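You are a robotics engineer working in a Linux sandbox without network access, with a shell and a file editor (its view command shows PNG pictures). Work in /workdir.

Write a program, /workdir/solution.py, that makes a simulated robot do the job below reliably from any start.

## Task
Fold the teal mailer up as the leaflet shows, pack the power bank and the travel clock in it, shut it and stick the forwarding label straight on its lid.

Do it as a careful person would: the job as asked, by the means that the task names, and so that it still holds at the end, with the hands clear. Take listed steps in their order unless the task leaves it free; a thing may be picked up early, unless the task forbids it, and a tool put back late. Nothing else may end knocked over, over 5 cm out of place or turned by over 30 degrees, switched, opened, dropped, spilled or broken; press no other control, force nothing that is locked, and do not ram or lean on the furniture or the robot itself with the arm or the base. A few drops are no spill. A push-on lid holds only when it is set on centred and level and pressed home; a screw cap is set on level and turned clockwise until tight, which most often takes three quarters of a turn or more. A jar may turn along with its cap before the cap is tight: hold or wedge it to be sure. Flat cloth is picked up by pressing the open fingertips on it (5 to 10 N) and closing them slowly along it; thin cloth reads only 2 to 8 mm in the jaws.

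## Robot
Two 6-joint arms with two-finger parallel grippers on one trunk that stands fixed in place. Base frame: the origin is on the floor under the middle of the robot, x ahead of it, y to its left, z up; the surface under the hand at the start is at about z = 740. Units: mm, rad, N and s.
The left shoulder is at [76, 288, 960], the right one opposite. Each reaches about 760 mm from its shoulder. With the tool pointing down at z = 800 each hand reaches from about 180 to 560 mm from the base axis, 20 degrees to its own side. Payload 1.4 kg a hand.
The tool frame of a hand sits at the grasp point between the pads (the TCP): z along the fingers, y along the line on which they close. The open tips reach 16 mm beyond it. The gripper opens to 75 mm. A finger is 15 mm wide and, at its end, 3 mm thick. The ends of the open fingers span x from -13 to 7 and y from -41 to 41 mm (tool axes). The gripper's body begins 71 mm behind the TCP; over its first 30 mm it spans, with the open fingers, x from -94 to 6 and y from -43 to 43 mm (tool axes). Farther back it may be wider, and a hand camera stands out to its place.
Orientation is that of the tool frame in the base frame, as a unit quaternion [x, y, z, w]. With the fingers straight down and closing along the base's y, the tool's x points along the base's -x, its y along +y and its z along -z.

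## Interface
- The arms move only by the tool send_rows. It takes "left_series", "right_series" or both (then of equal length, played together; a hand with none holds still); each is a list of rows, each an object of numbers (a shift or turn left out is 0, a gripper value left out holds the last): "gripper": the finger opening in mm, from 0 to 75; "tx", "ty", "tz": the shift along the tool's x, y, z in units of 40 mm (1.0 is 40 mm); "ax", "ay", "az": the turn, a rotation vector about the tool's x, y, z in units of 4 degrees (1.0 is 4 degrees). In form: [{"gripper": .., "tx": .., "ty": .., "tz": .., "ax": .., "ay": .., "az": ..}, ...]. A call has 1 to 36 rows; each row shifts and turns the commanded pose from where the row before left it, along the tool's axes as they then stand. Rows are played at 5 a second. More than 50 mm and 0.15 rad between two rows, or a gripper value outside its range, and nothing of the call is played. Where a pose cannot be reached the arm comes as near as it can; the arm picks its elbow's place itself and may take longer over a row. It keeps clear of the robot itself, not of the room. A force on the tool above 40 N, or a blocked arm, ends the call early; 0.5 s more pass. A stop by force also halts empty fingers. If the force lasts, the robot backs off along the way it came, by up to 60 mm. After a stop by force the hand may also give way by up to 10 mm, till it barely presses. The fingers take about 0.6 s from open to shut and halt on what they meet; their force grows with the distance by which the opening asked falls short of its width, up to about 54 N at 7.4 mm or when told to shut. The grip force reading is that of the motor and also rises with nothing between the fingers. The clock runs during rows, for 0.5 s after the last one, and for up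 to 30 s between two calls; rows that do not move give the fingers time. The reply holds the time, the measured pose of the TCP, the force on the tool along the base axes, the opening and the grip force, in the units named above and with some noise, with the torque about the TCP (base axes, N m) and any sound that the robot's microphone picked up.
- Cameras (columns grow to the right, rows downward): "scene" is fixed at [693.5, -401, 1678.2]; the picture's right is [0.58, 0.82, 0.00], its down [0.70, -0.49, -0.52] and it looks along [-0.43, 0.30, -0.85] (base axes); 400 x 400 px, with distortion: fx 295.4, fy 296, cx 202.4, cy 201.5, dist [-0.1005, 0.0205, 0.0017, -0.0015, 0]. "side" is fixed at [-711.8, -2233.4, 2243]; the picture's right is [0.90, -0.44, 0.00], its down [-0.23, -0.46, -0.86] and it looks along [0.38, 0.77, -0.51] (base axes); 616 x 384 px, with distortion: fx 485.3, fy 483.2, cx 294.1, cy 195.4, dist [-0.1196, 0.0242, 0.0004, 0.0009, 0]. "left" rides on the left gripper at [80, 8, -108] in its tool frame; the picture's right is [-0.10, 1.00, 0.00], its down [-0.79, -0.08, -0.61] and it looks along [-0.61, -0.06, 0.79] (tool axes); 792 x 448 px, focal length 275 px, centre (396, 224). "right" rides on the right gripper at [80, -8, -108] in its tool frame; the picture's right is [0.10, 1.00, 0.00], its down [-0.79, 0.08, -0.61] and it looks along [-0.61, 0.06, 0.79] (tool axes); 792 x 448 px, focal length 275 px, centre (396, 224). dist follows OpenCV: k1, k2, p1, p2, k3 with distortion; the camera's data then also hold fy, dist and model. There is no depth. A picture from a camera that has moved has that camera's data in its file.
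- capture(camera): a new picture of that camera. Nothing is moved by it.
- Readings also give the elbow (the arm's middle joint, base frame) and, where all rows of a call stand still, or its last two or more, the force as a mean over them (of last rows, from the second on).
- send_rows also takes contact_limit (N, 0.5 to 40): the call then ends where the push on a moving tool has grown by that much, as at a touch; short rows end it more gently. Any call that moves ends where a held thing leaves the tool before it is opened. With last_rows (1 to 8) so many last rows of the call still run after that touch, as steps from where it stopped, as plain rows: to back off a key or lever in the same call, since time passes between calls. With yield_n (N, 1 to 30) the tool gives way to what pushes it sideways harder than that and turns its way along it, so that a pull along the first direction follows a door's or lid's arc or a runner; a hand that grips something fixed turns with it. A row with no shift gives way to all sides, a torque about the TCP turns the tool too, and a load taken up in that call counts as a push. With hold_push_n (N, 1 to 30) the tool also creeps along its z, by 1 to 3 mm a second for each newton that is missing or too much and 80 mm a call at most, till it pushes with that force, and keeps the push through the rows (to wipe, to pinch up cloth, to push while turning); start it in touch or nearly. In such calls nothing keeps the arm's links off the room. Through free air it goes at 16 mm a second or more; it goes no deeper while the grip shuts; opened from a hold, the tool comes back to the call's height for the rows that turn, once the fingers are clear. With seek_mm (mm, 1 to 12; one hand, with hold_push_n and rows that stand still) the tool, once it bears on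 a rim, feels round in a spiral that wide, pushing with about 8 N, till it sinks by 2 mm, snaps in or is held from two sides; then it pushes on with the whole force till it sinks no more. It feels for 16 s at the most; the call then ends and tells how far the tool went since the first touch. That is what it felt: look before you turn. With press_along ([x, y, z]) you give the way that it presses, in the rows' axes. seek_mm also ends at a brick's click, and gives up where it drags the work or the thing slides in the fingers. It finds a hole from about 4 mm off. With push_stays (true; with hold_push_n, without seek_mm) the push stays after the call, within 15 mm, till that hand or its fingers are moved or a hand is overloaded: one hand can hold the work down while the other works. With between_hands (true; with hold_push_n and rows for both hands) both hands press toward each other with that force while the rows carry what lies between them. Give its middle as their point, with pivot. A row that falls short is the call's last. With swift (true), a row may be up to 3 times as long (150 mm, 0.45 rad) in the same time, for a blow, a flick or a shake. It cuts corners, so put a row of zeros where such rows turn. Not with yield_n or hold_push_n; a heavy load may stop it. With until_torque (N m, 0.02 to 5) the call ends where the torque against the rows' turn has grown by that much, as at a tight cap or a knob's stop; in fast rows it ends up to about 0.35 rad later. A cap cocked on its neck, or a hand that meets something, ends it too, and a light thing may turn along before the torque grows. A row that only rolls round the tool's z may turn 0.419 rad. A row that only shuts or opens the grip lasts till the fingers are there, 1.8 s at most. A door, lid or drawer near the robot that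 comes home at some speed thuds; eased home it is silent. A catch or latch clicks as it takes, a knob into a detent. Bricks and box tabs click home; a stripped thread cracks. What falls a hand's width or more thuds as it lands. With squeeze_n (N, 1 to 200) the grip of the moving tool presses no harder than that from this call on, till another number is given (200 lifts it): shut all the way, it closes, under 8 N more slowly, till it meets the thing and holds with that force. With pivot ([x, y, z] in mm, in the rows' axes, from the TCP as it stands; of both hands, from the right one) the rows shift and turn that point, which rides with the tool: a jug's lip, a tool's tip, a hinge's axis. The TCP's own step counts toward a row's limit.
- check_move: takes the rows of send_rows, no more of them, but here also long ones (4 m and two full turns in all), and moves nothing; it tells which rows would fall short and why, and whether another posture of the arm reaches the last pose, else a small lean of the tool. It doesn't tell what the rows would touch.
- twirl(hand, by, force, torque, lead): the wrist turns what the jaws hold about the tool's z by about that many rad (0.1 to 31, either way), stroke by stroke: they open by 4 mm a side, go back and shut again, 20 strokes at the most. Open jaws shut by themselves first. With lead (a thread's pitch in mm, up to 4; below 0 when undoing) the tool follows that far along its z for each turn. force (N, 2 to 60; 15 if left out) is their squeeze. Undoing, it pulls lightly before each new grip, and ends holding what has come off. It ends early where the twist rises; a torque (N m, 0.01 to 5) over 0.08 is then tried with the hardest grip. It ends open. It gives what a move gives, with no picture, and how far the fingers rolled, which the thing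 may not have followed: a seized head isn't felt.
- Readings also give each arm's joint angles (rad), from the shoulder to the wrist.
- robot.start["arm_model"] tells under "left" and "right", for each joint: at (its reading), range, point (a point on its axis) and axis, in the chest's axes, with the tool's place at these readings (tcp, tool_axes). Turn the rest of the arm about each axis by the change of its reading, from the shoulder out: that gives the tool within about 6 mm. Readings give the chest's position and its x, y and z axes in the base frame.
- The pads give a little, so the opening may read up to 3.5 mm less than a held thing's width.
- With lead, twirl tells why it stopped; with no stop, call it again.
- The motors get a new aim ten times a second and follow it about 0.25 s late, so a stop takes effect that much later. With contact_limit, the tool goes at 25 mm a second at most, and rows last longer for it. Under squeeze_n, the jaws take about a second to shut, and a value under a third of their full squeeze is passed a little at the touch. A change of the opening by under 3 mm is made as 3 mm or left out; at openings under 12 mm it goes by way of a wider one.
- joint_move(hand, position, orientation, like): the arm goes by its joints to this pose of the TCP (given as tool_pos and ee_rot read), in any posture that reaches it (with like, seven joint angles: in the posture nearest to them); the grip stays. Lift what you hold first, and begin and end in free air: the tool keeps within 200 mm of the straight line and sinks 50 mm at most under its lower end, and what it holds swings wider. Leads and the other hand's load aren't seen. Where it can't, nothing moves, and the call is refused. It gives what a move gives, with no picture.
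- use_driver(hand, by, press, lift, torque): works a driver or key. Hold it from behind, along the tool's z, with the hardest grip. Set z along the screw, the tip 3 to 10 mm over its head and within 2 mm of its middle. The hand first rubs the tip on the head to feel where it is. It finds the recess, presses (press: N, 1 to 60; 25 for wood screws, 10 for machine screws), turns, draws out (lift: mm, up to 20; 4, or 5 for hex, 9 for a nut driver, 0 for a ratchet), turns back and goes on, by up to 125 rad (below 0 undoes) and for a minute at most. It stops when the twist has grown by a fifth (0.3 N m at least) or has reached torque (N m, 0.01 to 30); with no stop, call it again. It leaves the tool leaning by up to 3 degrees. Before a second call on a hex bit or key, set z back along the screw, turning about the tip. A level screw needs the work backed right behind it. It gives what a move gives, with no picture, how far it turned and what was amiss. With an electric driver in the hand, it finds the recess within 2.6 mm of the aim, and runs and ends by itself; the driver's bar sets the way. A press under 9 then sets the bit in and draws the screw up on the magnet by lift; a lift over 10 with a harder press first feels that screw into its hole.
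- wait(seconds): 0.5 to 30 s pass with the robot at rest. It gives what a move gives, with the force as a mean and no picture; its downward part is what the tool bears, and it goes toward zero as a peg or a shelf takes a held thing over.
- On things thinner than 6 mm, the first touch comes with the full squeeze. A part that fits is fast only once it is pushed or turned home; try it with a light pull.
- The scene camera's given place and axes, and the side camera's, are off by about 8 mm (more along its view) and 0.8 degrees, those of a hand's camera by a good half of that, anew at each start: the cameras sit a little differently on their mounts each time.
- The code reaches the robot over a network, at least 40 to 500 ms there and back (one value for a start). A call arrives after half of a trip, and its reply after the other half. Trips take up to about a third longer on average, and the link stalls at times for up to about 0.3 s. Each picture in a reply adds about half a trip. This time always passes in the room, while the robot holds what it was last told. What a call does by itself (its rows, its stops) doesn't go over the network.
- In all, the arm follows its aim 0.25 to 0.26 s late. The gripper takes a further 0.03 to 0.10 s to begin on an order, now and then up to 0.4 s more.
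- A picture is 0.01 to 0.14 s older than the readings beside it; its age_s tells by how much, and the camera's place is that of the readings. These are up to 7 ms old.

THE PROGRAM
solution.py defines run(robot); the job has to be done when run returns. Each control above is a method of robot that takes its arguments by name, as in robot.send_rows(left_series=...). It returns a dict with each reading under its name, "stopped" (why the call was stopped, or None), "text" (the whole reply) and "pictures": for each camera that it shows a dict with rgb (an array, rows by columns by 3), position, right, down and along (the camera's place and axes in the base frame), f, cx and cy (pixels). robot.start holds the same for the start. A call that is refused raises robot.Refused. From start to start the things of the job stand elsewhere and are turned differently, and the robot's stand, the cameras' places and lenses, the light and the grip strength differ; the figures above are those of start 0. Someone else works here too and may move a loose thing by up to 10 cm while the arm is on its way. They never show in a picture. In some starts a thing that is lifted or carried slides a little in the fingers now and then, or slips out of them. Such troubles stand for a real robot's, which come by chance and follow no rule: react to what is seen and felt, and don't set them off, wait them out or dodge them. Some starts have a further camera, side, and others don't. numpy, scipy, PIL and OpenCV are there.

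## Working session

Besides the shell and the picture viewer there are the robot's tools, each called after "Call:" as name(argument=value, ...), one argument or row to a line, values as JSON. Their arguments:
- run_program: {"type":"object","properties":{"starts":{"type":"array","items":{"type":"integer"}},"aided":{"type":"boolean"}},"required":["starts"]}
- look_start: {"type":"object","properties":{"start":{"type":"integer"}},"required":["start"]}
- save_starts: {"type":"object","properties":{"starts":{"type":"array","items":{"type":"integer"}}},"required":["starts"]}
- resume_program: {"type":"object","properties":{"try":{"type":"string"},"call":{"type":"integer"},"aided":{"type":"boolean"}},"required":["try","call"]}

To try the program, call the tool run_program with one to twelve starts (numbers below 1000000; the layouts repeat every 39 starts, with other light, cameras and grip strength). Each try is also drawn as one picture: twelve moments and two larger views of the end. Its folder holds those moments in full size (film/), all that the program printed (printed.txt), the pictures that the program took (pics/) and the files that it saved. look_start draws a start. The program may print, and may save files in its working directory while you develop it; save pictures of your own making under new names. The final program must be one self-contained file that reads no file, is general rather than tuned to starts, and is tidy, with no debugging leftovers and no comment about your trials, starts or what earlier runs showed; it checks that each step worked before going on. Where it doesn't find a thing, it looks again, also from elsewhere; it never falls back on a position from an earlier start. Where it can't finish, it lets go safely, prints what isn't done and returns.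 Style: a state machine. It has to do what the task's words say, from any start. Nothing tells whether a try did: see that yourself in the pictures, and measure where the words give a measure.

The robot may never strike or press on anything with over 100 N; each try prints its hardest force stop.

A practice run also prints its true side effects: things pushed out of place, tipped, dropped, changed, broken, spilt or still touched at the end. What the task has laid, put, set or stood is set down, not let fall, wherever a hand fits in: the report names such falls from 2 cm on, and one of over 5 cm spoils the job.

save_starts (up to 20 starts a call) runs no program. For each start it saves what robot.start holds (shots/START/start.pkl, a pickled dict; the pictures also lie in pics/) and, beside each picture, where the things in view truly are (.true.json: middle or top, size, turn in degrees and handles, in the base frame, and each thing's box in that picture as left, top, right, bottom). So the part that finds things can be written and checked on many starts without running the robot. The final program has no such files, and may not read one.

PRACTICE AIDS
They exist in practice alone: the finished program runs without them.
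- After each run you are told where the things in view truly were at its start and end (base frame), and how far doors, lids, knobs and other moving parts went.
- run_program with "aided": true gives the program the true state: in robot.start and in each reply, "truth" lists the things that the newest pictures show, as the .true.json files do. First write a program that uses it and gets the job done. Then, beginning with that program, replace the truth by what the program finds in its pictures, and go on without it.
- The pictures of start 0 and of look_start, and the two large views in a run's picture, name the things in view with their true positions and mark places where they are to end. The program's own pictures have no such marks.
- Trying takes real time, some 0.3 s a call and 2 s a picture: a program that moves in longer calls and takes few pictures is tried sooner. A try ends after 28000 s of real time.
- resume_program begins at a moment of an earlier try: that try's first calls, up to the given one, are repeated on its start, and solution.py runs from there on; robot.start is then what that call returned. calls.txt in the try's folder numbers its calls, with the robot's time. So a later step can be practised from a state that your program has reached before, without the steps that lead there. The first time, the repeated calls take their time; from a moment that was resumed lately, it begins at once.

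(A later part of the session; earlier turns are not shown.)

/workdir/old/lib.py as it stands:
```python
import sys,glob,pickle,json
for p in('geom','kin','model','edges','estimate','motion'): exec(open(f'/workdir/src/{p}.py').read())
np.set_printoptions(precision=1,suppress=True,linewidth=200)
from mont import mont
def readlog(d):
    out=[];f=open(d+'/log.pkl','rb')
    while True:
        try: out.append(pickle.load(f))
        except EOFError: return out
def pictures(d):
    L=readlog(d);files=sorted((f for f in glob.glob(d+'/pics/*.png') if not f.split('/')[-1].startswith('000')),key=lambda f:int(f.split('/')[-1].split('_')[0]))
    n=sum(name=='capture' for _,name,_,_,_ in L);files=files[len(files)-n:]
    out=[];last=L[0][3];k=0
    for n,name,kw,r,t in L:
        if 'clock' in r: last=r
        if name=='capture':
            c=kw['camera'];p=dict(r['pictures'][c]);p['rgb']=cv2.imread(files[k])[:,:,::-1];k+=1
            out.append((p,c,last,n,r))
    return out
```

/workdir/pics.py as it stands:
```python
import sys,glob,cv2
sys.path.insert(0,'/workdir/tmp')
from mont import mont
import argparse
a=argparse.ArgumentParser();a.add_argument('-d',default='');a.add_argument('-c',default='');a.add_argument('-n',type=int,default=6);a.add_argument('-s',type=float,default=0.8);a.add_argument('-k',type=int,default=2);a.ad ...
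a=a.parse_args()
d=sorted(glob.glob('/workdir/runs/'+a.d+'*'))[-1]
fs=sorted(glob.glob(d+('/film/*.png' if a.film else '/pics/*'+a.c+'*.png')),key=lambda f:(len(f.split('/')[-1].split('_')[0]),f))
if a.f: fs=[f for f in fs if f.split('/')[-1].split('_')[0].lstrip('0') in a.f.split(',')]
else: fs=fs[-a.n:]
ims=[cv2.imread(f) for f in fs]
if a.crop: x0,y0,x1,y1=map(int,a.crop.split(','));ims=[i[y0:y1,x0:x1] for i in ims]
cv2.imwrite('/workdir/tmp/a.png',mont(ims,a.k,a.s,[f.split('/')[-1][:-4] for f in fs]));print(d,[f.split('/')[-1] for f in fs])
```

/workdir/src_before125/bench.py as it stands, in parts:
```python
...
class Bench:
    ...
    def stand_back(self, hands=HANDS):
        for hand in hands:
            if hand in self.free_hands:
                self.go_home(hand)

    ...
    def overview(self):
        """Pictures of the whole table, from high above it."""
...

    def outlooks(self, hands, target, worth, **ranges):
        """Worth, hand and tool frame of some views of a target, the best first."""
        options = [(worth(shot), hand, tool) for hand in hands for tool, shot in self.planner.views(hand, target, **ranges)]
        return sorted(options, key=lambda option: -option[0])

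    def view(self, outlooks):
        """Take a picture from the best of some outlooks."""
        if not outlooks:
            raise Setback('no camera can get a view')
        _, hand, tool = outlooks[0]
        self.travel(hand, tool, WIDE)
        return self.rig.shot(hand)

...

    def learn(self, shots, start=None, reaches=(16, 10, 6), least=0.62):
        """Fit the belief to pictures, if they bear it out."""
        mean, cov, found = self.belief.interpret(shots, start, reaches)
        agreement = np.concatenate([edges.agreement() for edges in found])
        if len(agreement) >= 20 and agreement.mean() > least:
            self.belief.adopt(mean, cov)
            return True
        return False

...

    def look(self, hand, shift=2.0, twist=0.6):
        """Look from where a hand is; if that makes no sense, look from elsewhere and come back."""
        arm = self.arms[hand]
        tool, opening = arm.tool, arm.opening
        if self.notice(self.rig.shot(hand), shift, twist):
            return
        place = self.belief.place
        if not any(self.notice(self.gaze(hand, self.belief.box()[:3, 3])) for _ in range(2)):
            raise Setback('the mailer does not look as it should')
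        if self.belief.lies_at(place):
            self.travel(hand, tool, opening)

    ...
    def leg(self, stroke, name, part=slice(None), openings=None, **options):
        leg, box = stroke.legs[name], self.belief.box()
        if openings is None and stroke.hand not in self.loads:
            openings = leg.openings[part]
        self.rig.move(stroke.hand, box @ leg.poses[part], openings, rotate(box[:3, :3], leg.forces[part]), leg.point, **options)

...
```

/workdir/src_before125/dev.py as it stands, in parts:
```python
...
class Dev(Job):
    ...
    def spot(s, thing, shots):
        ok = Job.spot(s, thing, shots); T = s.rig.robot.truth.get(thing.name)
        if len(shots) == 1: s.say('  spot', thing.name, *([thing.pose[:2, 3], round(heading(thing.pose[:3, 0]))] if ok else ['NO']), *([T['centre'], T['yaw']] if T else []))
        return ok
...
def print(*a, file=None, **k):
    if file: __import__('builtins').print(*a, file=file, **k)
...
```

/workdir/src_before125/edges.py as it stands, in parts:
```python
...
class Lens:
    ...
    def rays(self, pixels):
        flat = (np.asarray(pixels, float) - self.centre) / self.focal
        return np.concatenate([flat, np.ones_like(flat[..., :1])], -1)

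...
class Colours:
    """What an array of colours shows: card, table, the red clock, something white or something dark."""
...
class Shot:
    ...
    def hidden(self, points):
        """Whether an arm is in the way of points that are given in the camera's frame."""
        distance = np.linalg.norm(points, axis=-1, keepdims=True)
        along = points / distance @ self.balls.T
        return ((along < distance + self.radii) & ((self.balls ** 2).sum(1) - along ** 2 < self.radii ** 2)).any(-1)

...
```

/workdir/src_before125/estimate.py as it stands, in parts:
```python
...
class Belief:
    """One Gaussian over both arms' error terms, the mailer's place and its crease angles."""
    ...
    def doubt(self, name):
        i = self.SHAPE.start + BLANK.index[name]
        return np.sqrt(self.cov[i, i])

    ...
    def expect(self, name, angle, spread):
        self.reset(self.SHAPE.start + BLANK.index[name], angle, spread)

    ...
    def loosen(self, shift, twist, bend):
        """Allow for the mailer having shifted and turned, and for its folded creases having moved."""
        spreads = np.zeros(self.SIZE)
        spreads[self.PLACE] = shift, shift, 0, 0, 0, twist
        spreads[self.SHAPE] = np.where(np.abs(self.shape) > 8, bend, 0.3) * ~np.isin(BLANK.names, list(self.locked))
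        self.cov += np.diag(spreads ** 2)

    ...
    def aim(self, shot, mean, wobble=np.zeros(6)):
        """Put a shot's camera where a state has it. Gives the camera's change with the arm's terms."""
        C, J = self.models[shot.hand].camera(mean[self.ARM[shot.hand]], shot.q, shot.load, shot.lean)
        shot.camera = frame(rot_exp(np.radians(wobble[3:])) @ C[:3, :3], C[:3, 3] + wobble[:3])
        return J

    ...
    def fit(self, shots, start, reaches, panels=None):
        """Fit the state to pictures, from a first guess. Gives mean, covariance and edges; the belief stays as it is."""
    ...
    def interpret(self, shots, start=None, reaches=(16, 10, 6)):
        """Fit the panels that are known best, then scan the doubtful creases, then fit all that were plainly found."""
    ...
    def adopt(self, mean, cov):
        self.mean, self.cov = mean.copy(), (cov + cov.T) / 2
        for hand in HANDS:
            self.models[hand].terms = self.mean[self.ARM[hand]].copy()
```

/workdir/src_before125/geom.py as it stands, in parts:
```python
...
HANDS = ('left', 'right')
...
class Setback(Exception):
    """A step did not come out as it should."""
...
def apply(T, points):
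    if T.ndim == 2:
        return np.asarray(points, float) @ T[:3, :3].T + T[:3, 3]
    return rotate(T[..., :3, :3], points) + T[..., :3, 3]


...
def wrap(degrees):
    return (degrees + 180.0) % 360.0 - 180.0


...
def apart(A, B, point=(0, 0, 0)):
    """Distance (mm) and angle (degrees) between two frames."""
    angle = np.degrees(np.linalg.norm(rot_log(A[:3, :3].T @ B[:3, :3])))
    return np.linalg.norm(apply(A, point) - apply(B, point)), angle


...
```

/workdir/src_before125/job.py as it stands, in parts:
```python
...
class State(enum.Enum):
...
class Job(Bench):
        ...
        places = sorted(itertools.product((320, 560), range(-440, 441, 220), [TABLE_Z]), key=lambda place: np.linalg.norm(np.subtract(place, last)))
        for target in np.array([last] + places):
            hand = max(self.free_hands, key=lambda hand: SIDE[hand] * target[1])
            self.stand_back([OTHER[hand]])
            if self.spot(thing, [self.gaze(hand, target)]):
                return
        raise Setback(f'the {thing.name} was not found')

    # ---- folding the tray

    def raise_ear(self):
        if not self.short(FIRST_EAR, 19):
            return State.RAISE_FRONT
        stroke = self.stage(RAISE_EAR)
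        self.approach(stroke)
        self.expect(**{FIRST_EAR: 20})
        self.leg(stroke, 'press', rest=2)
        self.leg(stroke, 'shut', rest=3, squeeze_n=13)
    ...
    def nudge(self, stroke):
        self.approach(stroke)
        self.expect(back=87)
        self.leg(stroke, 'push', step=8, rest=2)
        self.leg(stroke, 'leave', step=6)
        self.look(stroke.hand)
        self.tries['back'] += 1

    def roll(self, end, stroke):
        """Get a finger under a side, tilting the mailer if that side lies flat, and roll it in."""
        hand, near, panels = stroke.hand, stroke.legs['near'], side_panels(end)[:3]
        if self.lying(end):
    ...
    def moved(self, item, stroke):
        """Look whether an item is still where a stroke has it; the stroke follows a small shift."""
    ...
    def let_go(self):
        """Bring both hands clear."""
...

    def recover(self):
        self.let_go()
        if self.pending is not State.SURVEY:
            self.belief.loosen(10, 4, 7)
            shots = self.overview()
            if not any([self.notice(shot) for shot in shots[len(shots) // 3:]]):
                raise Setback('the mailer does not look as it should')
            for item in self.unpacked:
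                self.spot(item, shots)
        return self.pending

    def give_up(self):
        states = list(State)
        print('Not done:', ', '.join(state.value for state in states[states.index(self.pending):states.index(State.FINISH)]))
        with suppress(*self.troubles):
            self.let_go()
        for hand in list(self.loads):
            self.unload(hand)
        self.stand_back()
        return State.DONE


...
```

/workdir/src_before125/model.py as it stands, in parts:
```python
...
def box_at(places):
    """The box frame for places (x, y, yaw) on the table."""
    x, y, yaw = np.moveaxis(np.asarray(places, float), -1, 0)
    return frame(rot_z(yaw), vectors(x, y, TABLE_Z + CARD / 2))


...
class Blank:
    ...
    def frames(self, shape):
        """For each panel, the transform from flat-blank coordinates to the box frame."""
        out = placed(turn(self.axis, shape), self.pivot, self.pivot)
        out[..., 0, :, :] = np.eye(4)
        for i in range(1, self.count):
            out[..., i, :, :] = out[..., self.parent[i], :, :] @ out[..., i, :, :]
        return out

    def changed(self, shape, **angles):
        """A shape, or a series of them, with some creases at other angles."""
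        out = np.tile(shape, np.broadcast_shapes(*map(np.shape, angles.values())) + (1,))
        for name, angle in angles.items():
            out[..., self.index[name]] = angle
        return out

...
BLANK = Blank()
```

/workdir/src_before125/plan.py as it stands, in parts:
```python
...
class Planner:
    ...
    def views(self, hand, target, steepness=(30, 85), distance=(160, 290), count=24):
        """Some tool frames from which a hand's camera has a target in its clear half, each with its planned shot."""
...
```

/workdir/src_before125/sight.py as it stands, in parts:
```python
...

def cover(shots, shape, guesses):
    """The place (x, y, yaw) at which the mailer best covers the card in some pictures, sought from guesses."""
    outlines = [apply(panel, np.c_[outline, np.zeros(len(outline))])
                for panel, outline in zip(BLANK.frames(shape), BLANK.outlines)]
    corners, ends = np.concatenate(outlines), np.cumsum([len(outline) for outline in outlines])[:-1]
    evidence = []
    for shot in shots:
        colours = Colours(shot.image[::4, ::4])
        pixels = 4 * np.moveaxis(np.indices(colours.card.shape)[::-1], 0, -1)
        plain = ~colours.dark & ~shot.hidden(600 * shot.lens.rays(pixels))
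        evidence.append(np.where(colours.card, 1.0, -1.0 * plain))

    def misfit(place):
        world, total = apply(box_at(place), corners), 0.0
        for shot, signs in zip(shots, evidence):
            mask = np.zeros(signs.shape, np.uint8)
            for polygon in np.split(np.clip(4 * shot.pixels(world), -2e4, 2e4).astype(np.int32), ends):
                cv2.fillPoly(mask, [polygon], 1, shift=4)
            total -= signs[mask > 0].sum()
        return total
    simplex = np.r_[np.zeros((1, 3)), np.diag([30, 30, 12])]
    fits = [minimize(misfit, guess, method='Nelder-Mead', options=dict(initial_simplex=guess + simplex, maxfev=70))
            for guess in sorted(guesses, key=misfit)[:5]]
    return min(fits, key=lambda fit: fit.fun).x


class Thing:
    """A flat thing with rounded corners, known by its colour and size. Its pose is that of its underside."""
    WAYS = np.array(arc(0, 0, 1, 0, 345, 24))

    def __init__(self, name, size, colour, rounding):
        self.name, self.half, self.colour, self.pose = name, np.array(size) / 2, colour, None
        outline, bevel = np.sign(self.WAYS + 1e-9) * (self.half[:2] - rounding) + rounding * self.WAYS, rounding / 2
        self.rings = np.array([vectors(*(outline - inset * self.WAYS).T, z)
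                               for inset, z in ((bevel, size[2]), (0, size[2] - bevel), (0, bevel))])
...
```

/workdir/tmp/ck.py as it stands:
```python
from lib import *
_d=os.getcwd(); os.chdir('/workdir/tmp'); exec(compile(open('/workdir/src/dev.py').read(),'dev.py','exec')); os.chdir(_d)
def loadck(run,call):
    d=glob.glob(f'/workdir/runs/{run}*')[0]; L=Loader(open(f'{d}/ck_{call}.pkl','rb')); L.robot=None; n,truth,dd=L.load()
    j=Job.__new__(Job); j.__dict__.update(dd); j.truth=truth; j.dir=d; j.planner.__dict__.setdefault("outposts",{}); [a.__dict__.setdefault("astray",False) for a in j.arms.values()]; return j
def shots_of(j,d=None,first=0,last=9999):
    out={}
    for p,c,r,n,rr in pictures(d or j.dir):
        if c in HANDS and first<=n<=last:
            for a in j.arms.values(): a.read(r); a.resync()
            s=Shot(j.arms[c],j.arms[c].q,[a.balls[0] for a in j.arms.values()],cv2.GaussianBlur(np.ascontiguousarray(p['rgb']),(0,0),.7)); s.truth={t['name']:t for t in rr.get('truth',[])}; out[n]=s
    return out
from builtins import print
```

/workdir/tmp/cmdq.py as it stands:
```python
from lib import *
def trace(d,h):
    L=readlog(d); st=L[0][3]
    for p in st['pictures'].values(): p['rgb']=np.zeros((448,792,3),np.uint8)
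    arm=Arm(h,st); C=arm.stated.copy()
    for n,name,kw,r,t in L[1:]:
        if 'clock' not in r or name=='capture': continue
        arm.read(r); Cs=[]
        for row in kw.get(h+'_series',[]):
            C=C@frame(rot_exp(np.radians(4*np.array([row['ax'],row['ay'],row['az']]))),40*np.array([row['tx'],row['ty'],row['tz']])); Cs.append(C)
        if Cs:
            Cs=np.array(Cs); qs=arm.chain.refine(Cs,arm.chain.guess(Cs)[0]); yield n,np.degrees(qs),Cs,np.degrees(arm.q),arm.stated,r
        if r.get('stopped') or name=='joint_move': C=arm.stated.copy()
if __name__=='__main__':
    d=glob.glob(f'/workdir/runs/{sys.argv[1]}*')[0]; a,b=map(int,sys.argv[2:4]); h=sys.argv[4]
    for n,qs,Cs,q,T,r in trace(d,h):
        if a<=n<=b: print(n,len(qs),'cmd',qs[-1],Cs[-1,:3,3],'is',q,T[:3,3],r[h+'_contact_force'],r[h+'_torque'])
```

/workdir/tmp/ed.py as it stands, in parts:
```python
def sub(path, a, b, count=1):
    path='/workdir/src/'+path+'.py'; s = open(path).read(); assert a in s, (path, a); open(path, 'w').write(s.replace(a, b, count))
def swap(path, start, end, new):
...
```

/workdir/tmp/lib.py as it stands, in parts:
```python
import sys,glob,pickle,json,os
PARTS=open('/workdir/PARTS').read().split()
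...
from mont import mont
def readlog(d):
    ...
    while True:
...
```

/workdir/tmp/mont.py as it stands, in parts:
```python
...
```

```bash
cd /workdir/tmp; export OMP_NUM_THREADS=1; python3 cmdq.py 125_start63 150 159 right | cut -c1-220; echo; python3 cmdq.py 125_start63 196 203 right | cut -c1-220;  awk '$1>=249 && $1<=330' ../runs/125_start63/dev.txt | cut -c1-200 | head -30; cat > iron.py <<'E'
from cmdq import *
for d in sorted(glob.glob('/workdir/runs/125_start*')):
    if not os.path.isdir(d): continue
    L=readlog(d); waits=[n for n,name,kw,r,t in L if name=='wait' and kw['seconds']==8]
    out=[]
    for h in HANDS:
        T={n:(qs,q,r) for n,qs,Cs,q,S,r in trace(d,h)}
        for w in waits:
            if w-1 in T and np.abs(T[w-1][0][-1]-T[w-1][1]).max()>3:
                out.append((w,h[0],[np.round(T[k][0][-1]-T[k][1]).astype(int).tolist() for k in (w-1,)]))
    print(d[-7:],sorted(out))
E
python3 iron.py
```

```text
150 5 cmd [ 1.9 66.7 60.2 63.8 39.  26.8] [ 480.6 -144.1  812.3] is [ 1.4 68.  61.3 61.8 38.3 27.5] [ 479.7 -146.7  799.6] [-0.6, 0.1, -2.3] [0.06, -0.12, -0.11]
151 6 cmd [ 2.7 63.6 69.2 53.2 43.1 29.3] [ 474.2 -144.3  788.1] is [ 2.1 64.3 68.6 53.9 40.9 28.7] [ 474.9 -145.2  790.9] [6.3, -1.9, 0.4] [0.07, -0.13, -0.02]
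156 36 cmd [ 22.   34.5 150.3 -50.4  65.9 -61.5] [ 387.6 -132.8  744.1] is [ 21.7  32.8 149.4 -53.1  62.8 -60.6] [ 403.3 -118.1  767.5] [-0.2, -1.5, 5.1] [0.37, -0.02, 0.16]
157 4 cmd [ 26.3  36.6 152.4 -54.9  73.1 -69.5] [ 382.6 -130.7  739.5] is [ 26.   34.6 151.3 -58.   70.1 -67.8] [ 400.3 -114.2  764.7] [-0.4, -1.2, 7.2] [0.47, 0.2, 0.08]
158 4 cmd [ 31.6  40.2 155.  -58.8  82.1 -76.7] [ 364.9 -135.7  725.8] is [ 30.9  37.5 154.  -66.5  79.7 -74.4] [ 396.6 -112.4  767.4] [0.0, -1.4, 8.4] [0.68, 0.31, 0.09]
159 2 cmd [ 31.6  38.3 155.4 -54.5  81.8 -75.9] [ 356.2 -139.8  723.1] is [ 31.1  37.1 153.9 -66.3  79.9 -73.9] [ 397.  -111.2  769.1] [-1.1, 0.3, -0.2] [0.14, 0.23, 0.0]

200 30 cmd [ 33.4  34.6 149.9 -48.8  79.8 -68.2] [ 375.  -105.5  741.8] is [ 32.3  33.6 148.9 -52.7  78.6 -66.8] [395.4 -96.  762.5] [0.9, 0.4, 5.1] [0.28, 0.2, -0.11]
201 4 cmd [ 38.8  40.3 152.4 -55.4  88.9 -75.1] [ 357.8 -111.2  724.3] is [ 37.1  38.3 151.3 -64.7  87.3 -72.8] [394.  -90.2 766.4] [-1.8, -2.7, 10.7] [0.75, 0.51, 0.19]
202 3 cmd [ 38.6  37.8 152.7 -51.9  88.  -74.1] [ 354.2 -111.7  728. ] is [ 37.3  37.3 151.2 -62.3  87.9 -73. ] [392.7 -91.8 766.1] [1.3, -2.4, 4.3] [0.61, 0.32, 0.04]
203 2 cmd [ 38.7  38.8 153.3 -49.6  87.8 -73.8] [ 340.  -121.5  714.2] is [ 37.3  37.3 151.4 -63.8  87.5 -71.9] [393.6 -89.5 769.2] [-0.3, 0.7, 0.8] [0.21, 0.23, 0.0]
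249   spy at trouble [454.0, 19.0, 751.0] -130.0 10 b=145 beL=-25 beR=-23 f=91 feR=-28 
249 == RECOVER cpu 35 clock 553
262   look l 392 0.96 [ 467.8   26.4 -135.9] d[13. -1.  0.] f=91 b=87 feR=-27 feL=-29 beL=-10
262   look r 205 0.92 [ 467.    24.8 -135.7] d[12. -2.  0.] f=91 b=86 feR=-28 feL=-27 beL=-10
262   look l 151 0.98 [ 467.9   25.8 -135.9] d[13. -1.  0.] f=91 b=87 feR=-28 feL=-27 beL=-10
262   look r 220 0.81 [ 468.7   25.2 -135.6] d[14. -2.  0.] f=92 b=86 feR=-28 feL=-27 beL=-9
262 == FOLD_BACK cpu 37 clock 577
262  take l side=1 lean=15 along=-40 m=9
266   look l 162 0.94 [ 471.6   23.8 -135.5] d[17. -3.  1.] f=91 b=86 feR=-28 feL=-28 beL=-10
276  stroke r side=-1 lean=-32 along=100 slope=50 middle=0 last=-25 m=6
278   look r 280 0.89 [ 468.5   25.4 -135.9] d[15. -2.  0.] f=89 b=85 feR=-27 feL=-28 beL=-10
298   look r 371 0.93 [ 488.3   21.9 -146.2] d[14. -0.  1.] f=91 b=88 feR=-29 beR=-5 feL=-28 beL=-15
298 == FOLD_BACK cpu 40 clock 657
298 == FOLD_EARS cpu 40 clock 657
298  take r side=1 lean=15 along=40 m=17
300   look r 149 0.90 [ 490.5   21.6 -146.5] d[16. -0.  0.] f=91 b=88 feR=-27 beR=-5 feL=-27 beL=-16
313  carry [ 488.3   21.9 -146.2] [420. -20. -46.] [418.  -21.6 -45.9]
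313  take r side=-1 lean=0 along=40 m=16
318   look r 194 0.72 [418.9 -18.8 -46.8] d[20.  2. -1.] f=89 b=81 feR=-28 beR=-5 feL=-27 beL=-16
326  stroke l up=-1 along=-82 lean=35 twist=-120 first=-20 last=30 m=7
328   look l 368 0.66 [417.  -22.8 -46.7] d[17. -2.  0.] f=88 b=81 feR=-28 beR=-6 feL=-28? beL=-16
start45 [(133, 'r', [[0, 7, 3, 1, 11, -4]]), (174, 'r', [[0, 2, 1, 12, 1, -2]])]
start61 [(172, 'r', [[1, 6, 3, 0, 11, -3]]), (245, 'r', [[1, 4, 2, 14, 5, -3]])]
start63 [(121, 'r', [[1, 7, 4, 0, 11, -5]]), (294, 'r', [[1, 1, 1, 12, -4, -1]])]
start66 [(130, 'r', [[0, 7, 3, 2, 11, -3]]), (172, 'r', [[0, 4, 1, 14, 4, -1]])]
start67 [(129, 'r', [[1, 7, 3, 3, 11, -3]]), (173, 'r', [[1, 3, 1, 6, 0, 1]]), (229, 'r', [[1, 6, 1, 14, 3, -2]])]
start68 [(216, 'r', [[1, 6, 3, -1, 10, -3]]), (260, 'r', [[0, 3, 1, 12, 7, 0]])]
start70 [(146, 'r', [[1, 7, 3, 1, 10, -3]]), (188, 'r', [[0, 3, 1, 15, 4, -1]])]
start73 [(127, 'r', [[1, 7, 4, 0, 11, -3]]), (168, 'r', [[0, 4, 1, 14, 2, -1]])]
start74 [(186, 'r', [[1, 7, 4, -1, 11, -3]]), (227, 'r', [[1, 4, 1, 12, 6, -1]])]
start75 [(130, 'r', [[0, 6, 3, 0, 11, -2]]), (171, 'r', [[0, 3, 1, 14, 3, -1]])]
start76 [(141, 'r', [[1, 8, 3, 3, 10, -4]]), (181, 'r', [[0, 3, 1, 13, 4, -2]])]
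start78 [(131, 'r', [[1, 6, 2, 0, 10, -3]]), (223, 'r', [[0, 5, 1, 11, 4, -2]])]
```

```bash
cd /workdir/tmp; export OMP_NUM_THREADS=1; cat > iron.py <<'E'
from cmdq import *
for d in sorted(glob.glob('/workdir/runs/12[135]_start*')):
    if not os.path.isdir(d): continue
    out=[]
    for h in HANDS:
        for n,qs,Cs,q,S,r in trace(d,h):
            dist,ang=apart(Cs[-1],S)
            blocked='blocked' in (r.get('stopped') or '')
            if dist>59 or blocked: out.append(f"{n}{'B' if blocked else ''}:{dist:.0f}/{ang:.0f}/{np.abs(qs[-1]-q).max():.0f}")
    print(d[-11:],' '.join(out))
E
python3 iron.py
```

```text
21_start127 471:60/10/5 472:111/21/8 138:75/10/8 139:69/11/11 181:68/14/11 182:98/20/15 528:91/19/8 610:64/11/6
121_start40 411:92/17/8 132:80/12/8 133:104/15/11 177:71/15/11 178:101/21/15 458:83/16/7
121_start52 443:94/19/8 554:68/11/5 149:85/12/8 150:104/14/11 194:68/15/12 195:88/18/13 492:93/19/9
121_start54 473:93/19/7 596:68/11/5 669:61/9/4 887:59/11/6 141:78/11/7 142:103/14/11 195:64/14/11 196:92/19/14 525:89/18/8 786:65/10/4
121_start55 451:85/18/8 125:78/10/8 126:101/14/11 168:67/14/11 169:96/20/15 509:87/17/7 612:60/9/4
121_start58 455:87/17/7 632:60/10/5 170:80/11/8 171:104/14/11 211:67/14/12 212:95/20/15 499:76/15/6
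121_start59 486:91/18/8 154:86/11/8 155:102/14/11 199:60/12/8 200:70/15/12 201:96/19/14 541:90/18/8
121_start80 429:93/19/9 646:60/10/5 140:77/10/8 141:100/13/11 182:67/14/11 183:95/19/15 486:82/16/6
121_start83 429:70/13/6 125:86/11/7 126:105/14/11 182:80/17/13 483:87/17/7
121_start85 481:80/15/7 613:68/11/5 180:68/9/8 181:82/11/11 224:70/15/12 528:89/18/8
121_start87 408:90/18/8 114:88/12/8 115:98/13/11 157:69/14/11 158:100/20/14 463:88/17/7
121_start90 153:87/11/8 154:103/14/11 182:104/22/17 223:96/21/14 229B:326/15/117
23_start129 450:64/7/6 451:71/8/7 452:76/8/8 453:75/8/8 454:75/7/8 455:80/7/8 456:79/8/8 459:70/6/6 466:80/8/7 468:82/9/7 518:92/18/7 143:87/11/8 144:97/13/10 183:78/17/13 562:62/11/5 563:96/19/7 659:59/9/4
123_start43 487:96/19/8 173:78/10/8 174:95/13/11 214:83/18/15 529:85/17/7
123_start56 443:91/17/7 154:85/12/8 155:104/14/11 196:84/18/13 486:96/19/8
123_start60 456:92/19/8 147:87/12/9 148:103/14/12 190:79/17/14 502:86/18/7
123_start61 199:73/10/8 200:90/13/11
123_start62 530:89/18/8 697:65/11/6 149:84/12/7 150:102/14/10 219:60/13/10 220:82/17/13 257:62/13/9 258:83/17/13 580:93/17/7 644:66/11/5
123_start63 538:80/17/6 543:74/15/6 548:77/15/6 553:75/15/6 558:77/15/6 115:84/12/8 116:103/14/12 158B:73/16/14
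123_start65 432:60/11/5 433:112/21/8 159:86/12/8 160:98/13/11 198:60/12/8 199:71/15/11 200:91/18/13 479:81/16/6
123_start68 175:71/10/8 176:88/12/10 219:70/16/11
123_start71 501:85/18/8 140:80/11/8 141:105/14/11 223:61/12/8 224:72/15/12 225:95/19/14 550:81/16/7 639:59/8/4
123_start76 40:68/10/5 51:67/10/5 52:100/6/24 71:66/8/3 84:65/9/3 85:100/6/25 106:66/9/4 107:100/6/25 127:69/10/5 138:67/9/3 149:71/11/6 150:101/6/25 169:69/9/4 178:70/10/5 189:70/10/4 200:69/9/4
123_start78 170:61/10/7 182:65/12/6
125_start45 410:93/18/7 597:60/10/4 131:80/10/7 132:101/13/11 171:60/13/9 172:61/13/10 173:76/16/12 453:79/15/7
125_start61 482:61/10/5 483:95/18/7 170:74/10/8 171:91/13/11 243:72/15/11 244:98/19/14 531:94/19/9 591:68/11/5 607:63/11/6
125_start63 590:80/16/6 782:60/9/4 119:78/10/8 120:102/13/11 159B:68/14/12 201:59/13/9 203B:83/18/14 247:59/13/9 248B:62/14/12 293:67/16/12 631:85/18/8 695:61/10/4
125_start66 494:82/16/7 128:81/10/8 129:102/14/11 170:66/14/10 171:91/19/14 542:84/15/6
125_start67 472:88/18/7 127:83/12/8 128:101/15/11 168:67/123/91 226:64/12/6 227:81/16/10 228:107/21/14 513:63/11/5 514:98/20/9 614:68/10/6 715:62/9/6 716:64/9/6 718:71/13/9 719:80/14/9 720:79/14/9 721:76/14/10 722:83/14/10 723:84/14/10 724:96/15/9 725:96/15/10 726:99/17/10 727:105/18/10 728:110/20/13 729:93/18/12 730:104/19/13 731:97/18/12 733:97/18/12
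125_start68 528:86/16/6 214:69/9/7 215:90/12/10 259:72/17/12 569:84/17/8
125_start70 408:82/16/6 144:86/12/7 145:104/14/10 186:66/13/10 187:92/19/15 449:80/14/6
125_start73 380:82/16/7 125:78/10/7 126:104/14/11 166:64/13/11 167:95/19/14 424:89/18/8
125_start74 472:91/18/7 650:59/10/6 184:86/11/8 185:105/14/11 225:59/12/7 226:77/17/12 517:82/16/7
125_start75 441:74/13/7 128:77/11/8 129:96/13/11 169:67/14/10 170:90/19/14 486:59/11/5 487:96/19/8
125_start76 396:76/15/7 139:85/12/8 140:104/14/10 179:59/13/10 180:82/17/13 440:82/15/6
125_start78 441:100/18/7 619:60/10/5 129:66/9/7 130:82/12/10 221:73/14/9 222:82/16/11 491:96/19/8
```

```bash
cd /workdir; ls runs/125_start63/pics | grep scene.png | head -5 | tr '\n' ' '; sed -n '/FOLD_BACK/,$p' runs/125_start63/dev.txt | grep -E "stroke|spy" | head -8 | cut -c1-150; grep -E "thing" runs/125_start63/dev.txt | tail -3; f=$(ls runs/125_start63/pics | grep scene.png | sed 's/_.*//' | sort -n | sed -n 2,4p | tr '\n' ','); python3 pics.py -d 125_start63 -f $f -k 3 -s 2.2 --crop 40,70,260,290; cat > tmp/txt.py <<'E'
from lib import *
d=glob.glob(f'/workdir/runs/{sys.argv[1]}*')[0]
for n,name,kw,r,t in readlog(d):
    if n==int(sys.argv[2]): print(r['text'][:900])
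E
cd tmp; python3 txt.py 125_start63 159
```

```text
000_scene.png 195_scene.png 242_scene.png 290_scene.png 773_scene.png 139  stroke r side=-1 lean=-26 along=100 slope=50 middle=0 last=-25 m=6
160   spy at trouble [438.0, 32.0, 746.0] -120.0 4 b=145 beL=-22 beR=-22 f=91 feR=-28 
186  stroke r side=-1 lean=-32 along=100 slope=50 middle=0 last=-25 m=7
204   spy at trouble [441.0, 37.0, 751.0] -127.0 9 b=146 beL=-26 beR=-24 f=92 feR=-28 
232  stroke r side=-1 lean=-32 along=100 slope=50 middle=0 last=-25 m=7
249   spy at trouble [454.0, 19.0, 751.0] -130.0 10 b=145 beL=-25 beR=-23 f=91 feR=-28 
276  stroke r side=-1 lean=-32 along=100 slope=50 middle=0 last=-25 m=6
326  stroke l up=-1 along=-82 lean=35 twist=-120 first=-20 last=30 m=7
33   thing power bank [ 532.8 -334.5] 148 [515.0, -336.0, 748.0] -32.0
33   thing travel clock [ 416.3 -295. ] 58 [399.0, -296.0, 749.0] 58.0
33   thing forwarding label [605.8 298.6] 174 [595.0, 299.0, 815.0] -96.0
/workdir/runs/125_start63 ['000_left.png', '000_right.png', '000_scene.png', '000_side.png', '195_scene.png', '242_scene.png', '290_scene.png']
clock: 381.2
left_tool_pos: [214.6, 330.7, 963.6]
left_ee_rot: [0.009, 0.999, -0.007, -0.037]
left_contact_force: [1.3, -0.2, -0.4]
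left_torque: [-0.03, -0.01, 0.01]
left_grip_width: 74.5
left_gripper_force: 0.1
left_joint angles: [-0.148, -0.202, 0.0, 2.086, 1.332, 1.569, -0.168]
left_elbow: [26.9, 295.0, 1219.1]
right_tool_pos: [397.0, -111.2, 769.1]
right_ee_rot: [0.725, -0.505, 0.096, -0.459]
right_contact_force: [-1.1, 0.3, -0.2]
right_torque: [0.14, 0.23, 0.0]
right_grip_width: 2.2
right_gripper_force: 60.1
right_joint angles: [0.545, 0.648, 0.0, 2.686, -1.157, 1.396, -1.29]
right_elbow: [212.9, -207.1, 1171.1]
right joints allow a turn about the tool's z of: [3.491, -0.698]
chest position: [-0.0, 0.1, 960.1]
chest axes: [[1.0, 0.0, 0.0], [0.0, 1.0, 0.0], [0.0, 0.0, 1.0]]
stops so far: 1
stopped in row 2 (right hand): the arm was blocked; the commanded pose is now the measured one
```

View /workdir/tmp/a.png

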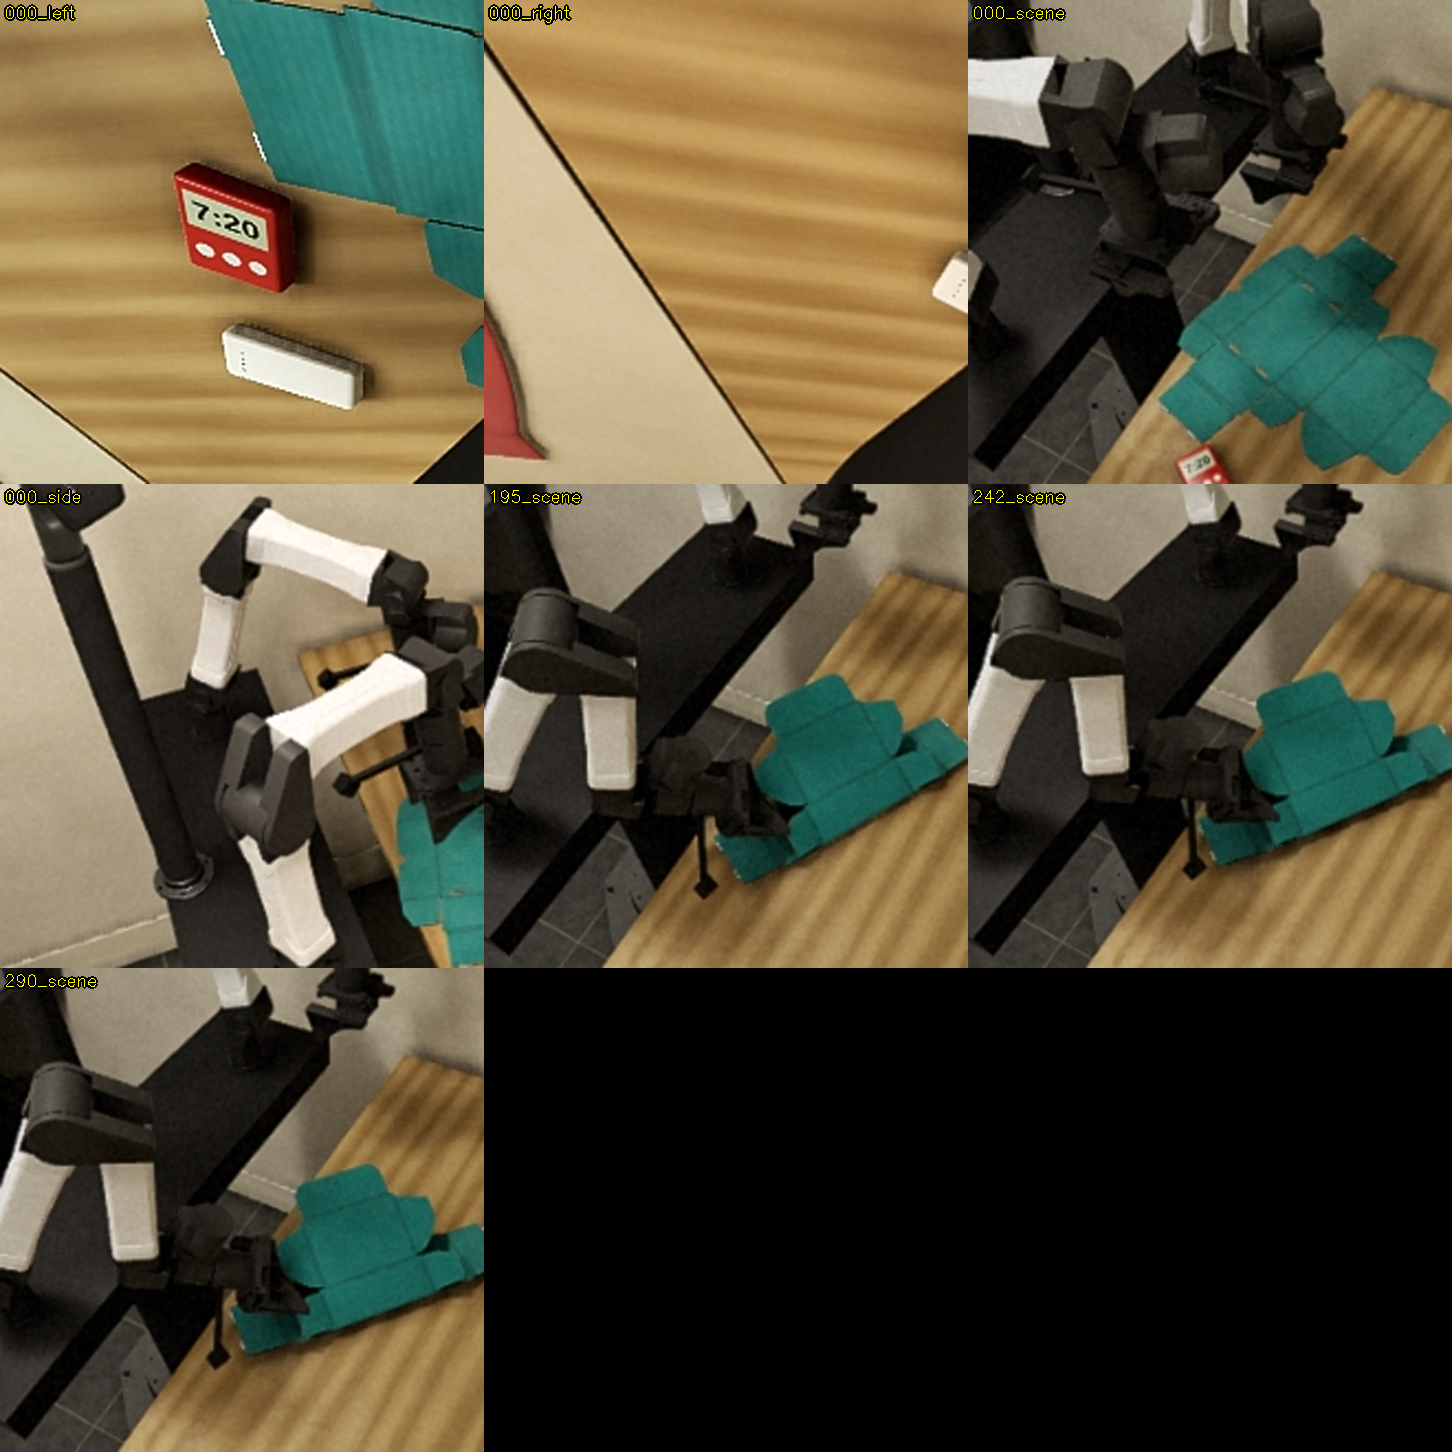

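```bash
cd /workdir/tmp; export OMP_NUM_THREADS=1; cp -r ../src ../src_before126; cat ed.py; cat > e1.py <<'E'
from ed import *
swap('sight','def cover(shots','class Thing:','''class Silhouette:
    """Where some pictures show card, and where they plainly do not."""

    def __init__(self, shots):
        self.shots, self.signs = shots, []
        for shot in shots:
            colours = Colours(shot.image[::4, ::4])
            pixels = 4 * np.moveaxis(np.indices(colours.card.shape)[::-1], 0, -1)
            plain = ~colours.dark & ~shot.hidden(600 * shot.lens.rays(pixels))
            self.signs.append(np.where(colours.card, 1.0, -1.0 * plain))

    def misfit(self, shape):
        """How badly the mailer in some shape covers the card, as a function of its place (x, y, yaw)."""
        outlines = [apply(panel, np.c_[outline, np.zeros(len(outline))])
                    for panel, outline in zip(BLANK.frames(shape), BLANK.outlines)]
        corners, ends = np.concatenate(outlines), np.cumsum([len(outline) for outline in outlines])[:-1]

        def at(place):
            world, total = apply(box_at(place), corners), 0.0
            for shot, signs in zip(self.shots, self.signs):
                mask = np.zeros(signs.shape, np.uint8)
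                for polygon in np.split(np.clip(4 * shot.pixels(world), -2e4, 2e4).astype(np.int32), ends):
                    cv2.fillPoly(mask, [polygon], 1, shift=4)
                total -= signs[mask > 0].sum()
            return total
        return at

    def place(self, shape, guesses):
        """The place at which the mailer best covers the card, sought from guesses."""
        misfit, simplex = self.misfit(shape), np.r_[np.zeros((1, 3)), np.diag([30, 30, 12])]
        fits = [minimize(misfit, guess, method='Nelder-Mead', options=dict(initial_simplex=guess + simplex, maxfev=70))
                for guess in sorted(guesses, key=misfit)[:5]]
        return min(fits, key=lambda fit: fit.fun).x


''')
E
python3 e1.py; sed -n 1,12p ../src/sight.py; sed -n 36,44p ../src/sight.py; cat lib.py | head -40; grep -n "def views" -A32 ../src/plan.py
```

```text
def sub(path, a, b, count=1):
    path='/workdir/src/'+path+'.py'; s = open(path).read(); assert a in s, (path, a); open(path, 'w').write(s.replace(a, b, count))
def swap(path, start, end, new):
    path='/workdir/src/'+path+'.py'; s = open(path).read(); i=s.index(start); j=s.index(end,i+len(start)) if end else len(s); open(path,'w').write(s[:i]+new+s[j:])


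# ---------------------------------------------------------------- finding things

class Silhouette:
    """Where some pictures show card, and where they plainly do not."""

    def __init__(self, shots):
        self.shots, self.signs = shots, []
        for shot in shots:
            colours = Colours(shot.image[::4, ::4])
            pixels = 4 * np.moveaxis(np.indices(colours.card.shape)[::-1], 0, -1)
                for guess in sorted(guesses, key=misfit)[:5]]
        return min(fits, key=lambda fit: fit.fun).x


class Thing:
    """A flat thing with rounded corners, known by its colour and size. Its pose is that of its underside."""
    WAYS = np.array(arc(0, 0, 1, 0, 345, 24))

    def __init__(self, name, size, colour, rounding):
import sys,glob,pickle,json,os
PARTS=open('/workdir/PARTS').read().split()
for p in PARTS: exec(compile(open(f'/workdir/src/{p}.py').read(),p+'.py','exec'))
np.set_printoptions(precision=1,suppress=True,linewidth=200)
from mont import mont
def readlog(d):
    out=[];f=open(d+'/log.pkl','rb')
    while True:
        try: out.append(pickle.load(f))
        except EOFError: return out
def pictures(d):
    L=readlog(d);files=sorted((f for f in glob.glob(d+'/pics/*.png') if not f.split('/')[-1].startswith('000')),key=lambda f:int(f.split('/')[-1].split('_')[0]))
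    n=sum(name=='capture' for _,name,_,_,_ in L);files=files[len(files)-n:]
    out=[];last=L[0][3];k=0
    for n,name,kw,r,t in L:
        if 'clock' in r: last=r
        if name=='capture':
            c=kw['camera'];p=dict(r['pictures'][c]);p['rgb']=cv2.imread(files[k])[:,:,::-1];k+=1
            out.append((p,c,last,n,r))
    return out
382:    def views(self, hand, target, steepness=(30, 85), distance=(160, 290), count=24):
383-        """Some tool frames from which a hand's camera has a target in its clear half, each with its planned shot."""
384-        arm, other, draw = self.arms[hand], self.arms[OTHER[hand]].balls[0], self.random.uniform
385-        ahead = rotate(rot_z(draw(0, 360, 700)) @ rot_y(draw(*steepness, 700)), X)
386-        axes = pointing(ahead, self.random.normal(size=(700, 3))) @ rot_x(draw(-24, -8, 700)) @ rot_y(draw(-25, 25, 700))
387-        tools = frame(axes, target - draw(*distance, (700, 1)) * ahead) @ inverse(arm.model.mount)
388-        q, spare = arm.model.solve(tools, exact=False)
389-        tools, q = tools[spare > 8][:5 * count], q[spare > 8][:5 * count]
390-        balls = Bulk.centres(arm.model.links(q), WIDE)
391-        gaps = [self.free_gaps(balls, self.belief.box() @ BLANK.frames(self.belief.shape)),
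392-                Bulk.between(balls, other).min(-1) - 15, self.body_gap(balls)]
393-        return [(tools[i], Shot(arm, q[i], [balls[i], other])) for i in np.flatnonzero(np.min(gaps, 0) > 25)[:count]]
```

```bash
cd /workdir/tmp; export OMP_NUM_THREADS=1; cat > t1.py <<'E'
from ck import *
import time
for run,call,a,b in (('125_start67',745,733,745),('125_start78',None,728,745)):
    d=glob.glob(f'/workdir/runs/{run}*')[0]
    if call is None: call=min(c for c in (int(f.split('_')[-1][:-4]) for f in glob.glob(d+'/ck_*')) if c>a+3); b=call
    j=loadck(run,call); S=list(shots_of(j,first=a,last=b).values()); print(run,call,len(S),j.belief.place)
    for s in S: j.belief.aim(s,j.belief.mean)
    for shots in [S,S[2:]]+[[s] for s in S]:
        t=time.time(); sil=Silhouette(shots)
        print(np.array([[sil.misfit(BLANK.changed(j.belief.shape,lid=l,tuck=k,wingL=89,wingR=89))(j.belief.place) for l in range(90,-11,-10)] for k in (90,60)]).astype(int).min(0), round(time.time()-t,2))
E
python3 t1.py
```

```text
125_start67 745 6 [ 428.4    7.1 -113.4]
[ -884  -884  -870  -885  -932 -1132 -1323 -1303 -1136  -816  -507] 0.28
[ -903  -903  -889  -904  -951 -1163 -1368 -1356 -1201 -1044  -925] 0.23
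[16 16 16 16 16 28 42 50 62 58 54] 0.05
[  3   3   3   3   3   3   3   3   3 170 364] 0.05
[-157 -155 -148 -153 -159 -227 -287 -283 -253 -237 -232] 0.07
[-260 -252 -243 -249 -267 -284 -333 -299 -222 -171 -133] 0.07
[-166 -162 -150 -150 -155 -254 -332 -348 -328 -306 -285] 0.07
[-320 -334 -348 -352 -370 -402 -423 -426 -398 -331 -275] 0.07
125_start78 740 6 [ 435.     2.  -129.6]
[-1960 -1936 -1895 -1846 -1730 -1568 -1520 -1529 -1522 -1412 -1250] 0.29
[-1846 -1822 -1781 -1743 -1654 -1532 -1478 -1475 -1450 -1426 -1432] 0.23
[-114 -114 -114 -103  -76  -36  -42  -54  -72  -93 -109] 0.05
[  0   0   0   0   0   0   0   0   0 107 291] 0.05
[-539 -539 -540 -537 -511 -466 -416 -384 -374 -367 -368] 0.07
[-435 -430 -407 -389 -392 -418 -429 -435 -408 -385 -376] 0.07
[-431 -430 -423 -407 -348 -242 -216 -218 -227 -233 -247] 0.08
[-441 -423 -411 -410 -403 -408 -425 -441 -441 -441 -441] 0.08
```

```bash
cd /workdir; cat > tmp/tiers.py <<'E'
import glob,re
for f in sorted(glob.glob('/workdir/runs/12[135]_start*/dev.txt')):
    L=[l.split() for l in open(f)]; out=[]; run=0
    for a in L:
        if len(a)>3 and a[1]=='look':
            if a[-1]=='NO': run+=1
            else:
                if run: out.append(f'{a[0]}:t{run+1}:{a[3]}:{a[4]}')
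                run=0
        else:
            if run: out.append(f'fail{run}')
            run=0
    print(f.split('/')[-2],' '.join(out)[:260])
E
python3 tmp/tiers.py
```

```text
121_start127 601:t3:132:0.87
121_start40 
121_start52 
121_start54 9:t2:298:0.98 61:t3:204:0.95 699:t4:124:0.77 746:t4:171:0.77 748:t3:115:0.77 774:t4:103:0.87 852:t5:224:0.81
121_start55 
121_start58 401:t2:224:0.91
121_start59 
121_start80 673:t2:86:0.68
121_start83 
121_start85 
121_start87 
121_start90 
123_start129 227:t2:377:0.83
123_start43 9:t2:327:0.86
123_start56 
123_start60 
123_start61 9:t2:313:0.98 34:t2:311:0.98
123_start62 9:t2:283:0.99
123_start63 231:t3:332:0.88
123_start65 
123_start68 268:t2:301:0.71
123_start71 9:t2:316:0.98
123_start76 
123_start78 63:t2:178:0.93 122:t3:197:0.97 137:t3:248:0.94
125_start45 42:t2:142:0.97 218:t2:305:0.87
125_start61 9:t2:310:0.97 34:t2:313:0.98
125_start63 710:t3:88:0.80
125_start66 
125_start67 190:t7:284:0.93 249:t2:137:0.76 580:t3:136:0.91 fail3 781:t3:56:0.76 fail6 801:t3:313:0.74
125_start68 264:t3:306:0.81 fail2
125_start70 68:t2:170:0.97
125_start73 488:t3:146:0.78
125_start74 
125_start75 555:t3:164:0.92 718:t2:188:0.77
125_start76 510:t3:154:0.86 681:t3:23:0.91 691:t3:206:0.84
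125_start78 770:t2:168:0.72
```

```bash
cd /workdir/tmp; export OMP_NUM_THREADS=1; cp ../src_before126/sight.py ../src/sight.py; cat > e1.py <<'E'
from ed import *
sub('sight','"""The place (x, y, yaw) at which the mailer best covers the card in some pictures, sought from guesses."""','"""The misfit and the place (x, y, yaw) at which the mailer best covers the card in some pictures, sought from guesses."""')
sub('sight','''    return min(fits, key=lambda fit: fit.fun).x
''','''    best = min(fits, key=lambda fit: fit.fun)
    return best.fun, best.x
''')
swap('bench','    def outlooks(','    def view(','''    def outlooks(self, hands, target, worth, **ranges):
        """Worth, hand and tool frame of some views of a target, the best first."""
        for _ in range(4):
            options = [(worth(shot), hand, tool) for hand in hands for tool, shot in self.planner.views(hand, target, **ranges)]
            if options:
                break
        return sorted(options, key=lambda option: -option[0])

''')
swap('bench','    def learn(','    def look(','''    def learn(self, shots, start=None, reaches=(16, 10, 6), least=0.62, count=20):
        """Fit the belief to pictures, if they bear it out at enough places."""
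        mean, cov, found = self.belief.interpret(shots, start, reaches)
        agreement = np.concatenate([edges.agreement() for edges in found])
        if len(agreement) >= count and agreement.mean() > least:
            self.belief.adopt(mean, cov)
            return True
        return False

    def locate(self, shot, reach, turns):
        """Find the mailer in a picture, within some reach and turns of where it is believed to be."""
        steps = np.arange(-reach, reach + 1, 50.0)
        start = self.belief.mean.copy()
        self.belief.aim(shot, start)
        place = cover([shot], self.belief.shape, self.belief.place + list(itertools.product(steps, steps, turns)))[1]
        start[Belief.PLACE.start + np.array([0, 1, 5])] = place
        return abs(wrap(place[2] - self.belief.place[2])) < max(turns) + 25 and self.learn([shot], start, (30, 20, 14, 9, 6), 0.68, 70)

    def notice(self, shot, shift=2.0, twist=0.6):
        """Follow the mailer in a picture, however it has moved. Gives whether the picture made sense."""
        self.belief.loosen(shift, twist, 2.0)
        edges = len(self.belief.edges(shot, self.belief.mean).points)
        if edges < 25 or self.learn([shot]):
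            return True
        before = self.belief.cov.copy()
        self.belief.loosen(12, 4, 10)
        if self.learn([shot], None, (28, 18, 12, 6), 0.68, 50):
            return True
        self.belief.loosen(60, 25, 0)
        if edges > 120 and not self.hold and self.locate(shot, 100, (-30, 0, 30)):
            return True
        self.belief.cov = before
        return False

''')
sub('job','''        self.leg(stroke, 'leave', step=6)
        self.look(stroke.hand, 6, 2)
        return State.SHUT
''','''        self.leg(stroke, 'leave', step=6)
        self.belief.loosen(6, 2, 0)
        self.notice(self.rig.shot(stroke.hand))
        self.stand_back()
        self.review()
        return State.SHUT
''')
swap('job','    def recover(self):','    def give_up(','''    def recover(self):
        self.let_go()
        if self.pending is not State.SURVEY:
            self.belief.loosen(10, 4, 7)
            self.review()
        return self.pending

''')
sub('job','''    # ---- folding the tray
''','''    def review(self):
        """Look over the table again."""
        shots = self.overview()
        close = shots[len(shots) // 3:]
        if self.belief.angle('lid') > 60:
            self.eye_lid(close)
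        if not any([self.notice(shot) for shot in close]):
            raise Setback('the mailer does not look as it should')
        for item in self.unpacked:
            self.spot(item, shots)

    def eye_lid(self, shots):
        """Tell by its silhouette whether the lid is ajar, since the walls alone show the same edges as a shut lid."""
        def misfit(angles):
            return cover(shots, BLANK.changed(self.belief.shape, **angles), [self.belief.place])[0]
        guesses = [dict(lid=lid, tuck=tuck, wingL=89, wingR=89) for lid, tuck in ((90, 90), (50, 75), (30, 75), (10, 70), (-5, 55))]
        best = min(guesses, key=misfit)
        if best is not guesses[0]:
            for name, angle in best.items():
                self.belief.expect(name, angle, 12 if name == 'tuck' else 7)

    # ---- folding the tray
''')
E
python3 e1.py; cat > t1.py <<'E'
from ck import *
import time
for run,call,a,b in (('125_start67',732,733,745),('125_start78',728,728,745),('125_start76',682,683,691)):
    d=glob.glob(f'/workdir/runs/{run}*')[0]
    cks=sorted(int(f.split('_')[-1][:-4]) for f in glob.glob(d+'/ck_*')); call=min(cks,key=lambda c:abs(c-call))
    if run[-2:]=='76': call=674
    j=loadck(run,call); S=list(shots_of(j,first=a,last=b).values())[:6]; print(run,call,len(S),j.belief.place)
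    j.belief.loosen(10,4,7); j.overview=lambda:S; j.hold=None
    t=time.time(); j.review(); print(j.belief.place,{k:(round(j.belief.angle(k)),round(j.belief.doubt(k))) for k in ('lid','tuck','wingL','wingR','back')},time.time()-t)
E
python3 t1.py
```

```text
125_start67 732 6 [ 432.     9.  -128.3]
[ 428.7    5.5 -113.2] {'lid': (23, 0), 'tuck': (77, 1), 'wingL': (89, 2), 'wingR': (87, 2), 'back': (89, 0)} 1.784996509552002
125_start78 728 6 [ 434.     5.9 -129.8]
[ 434.8    1.3 -129.7] {'lid': (90, 0), 'tuck': (101, 3), 'wingL': (69, 2), 'wingR': (64, 1), 'back': (89, 0)} 2.01279616355896
125_start76 674 3 [ 439.9    7.4 -131.5]
[ 434.6    1.5 -130.4] {'lid': (89, 0), 'tuck': (90, 14), 'wingL': (89, 8), 'wingR': (92, 8), 'back': (89, 0)} 0.991863489151001
```

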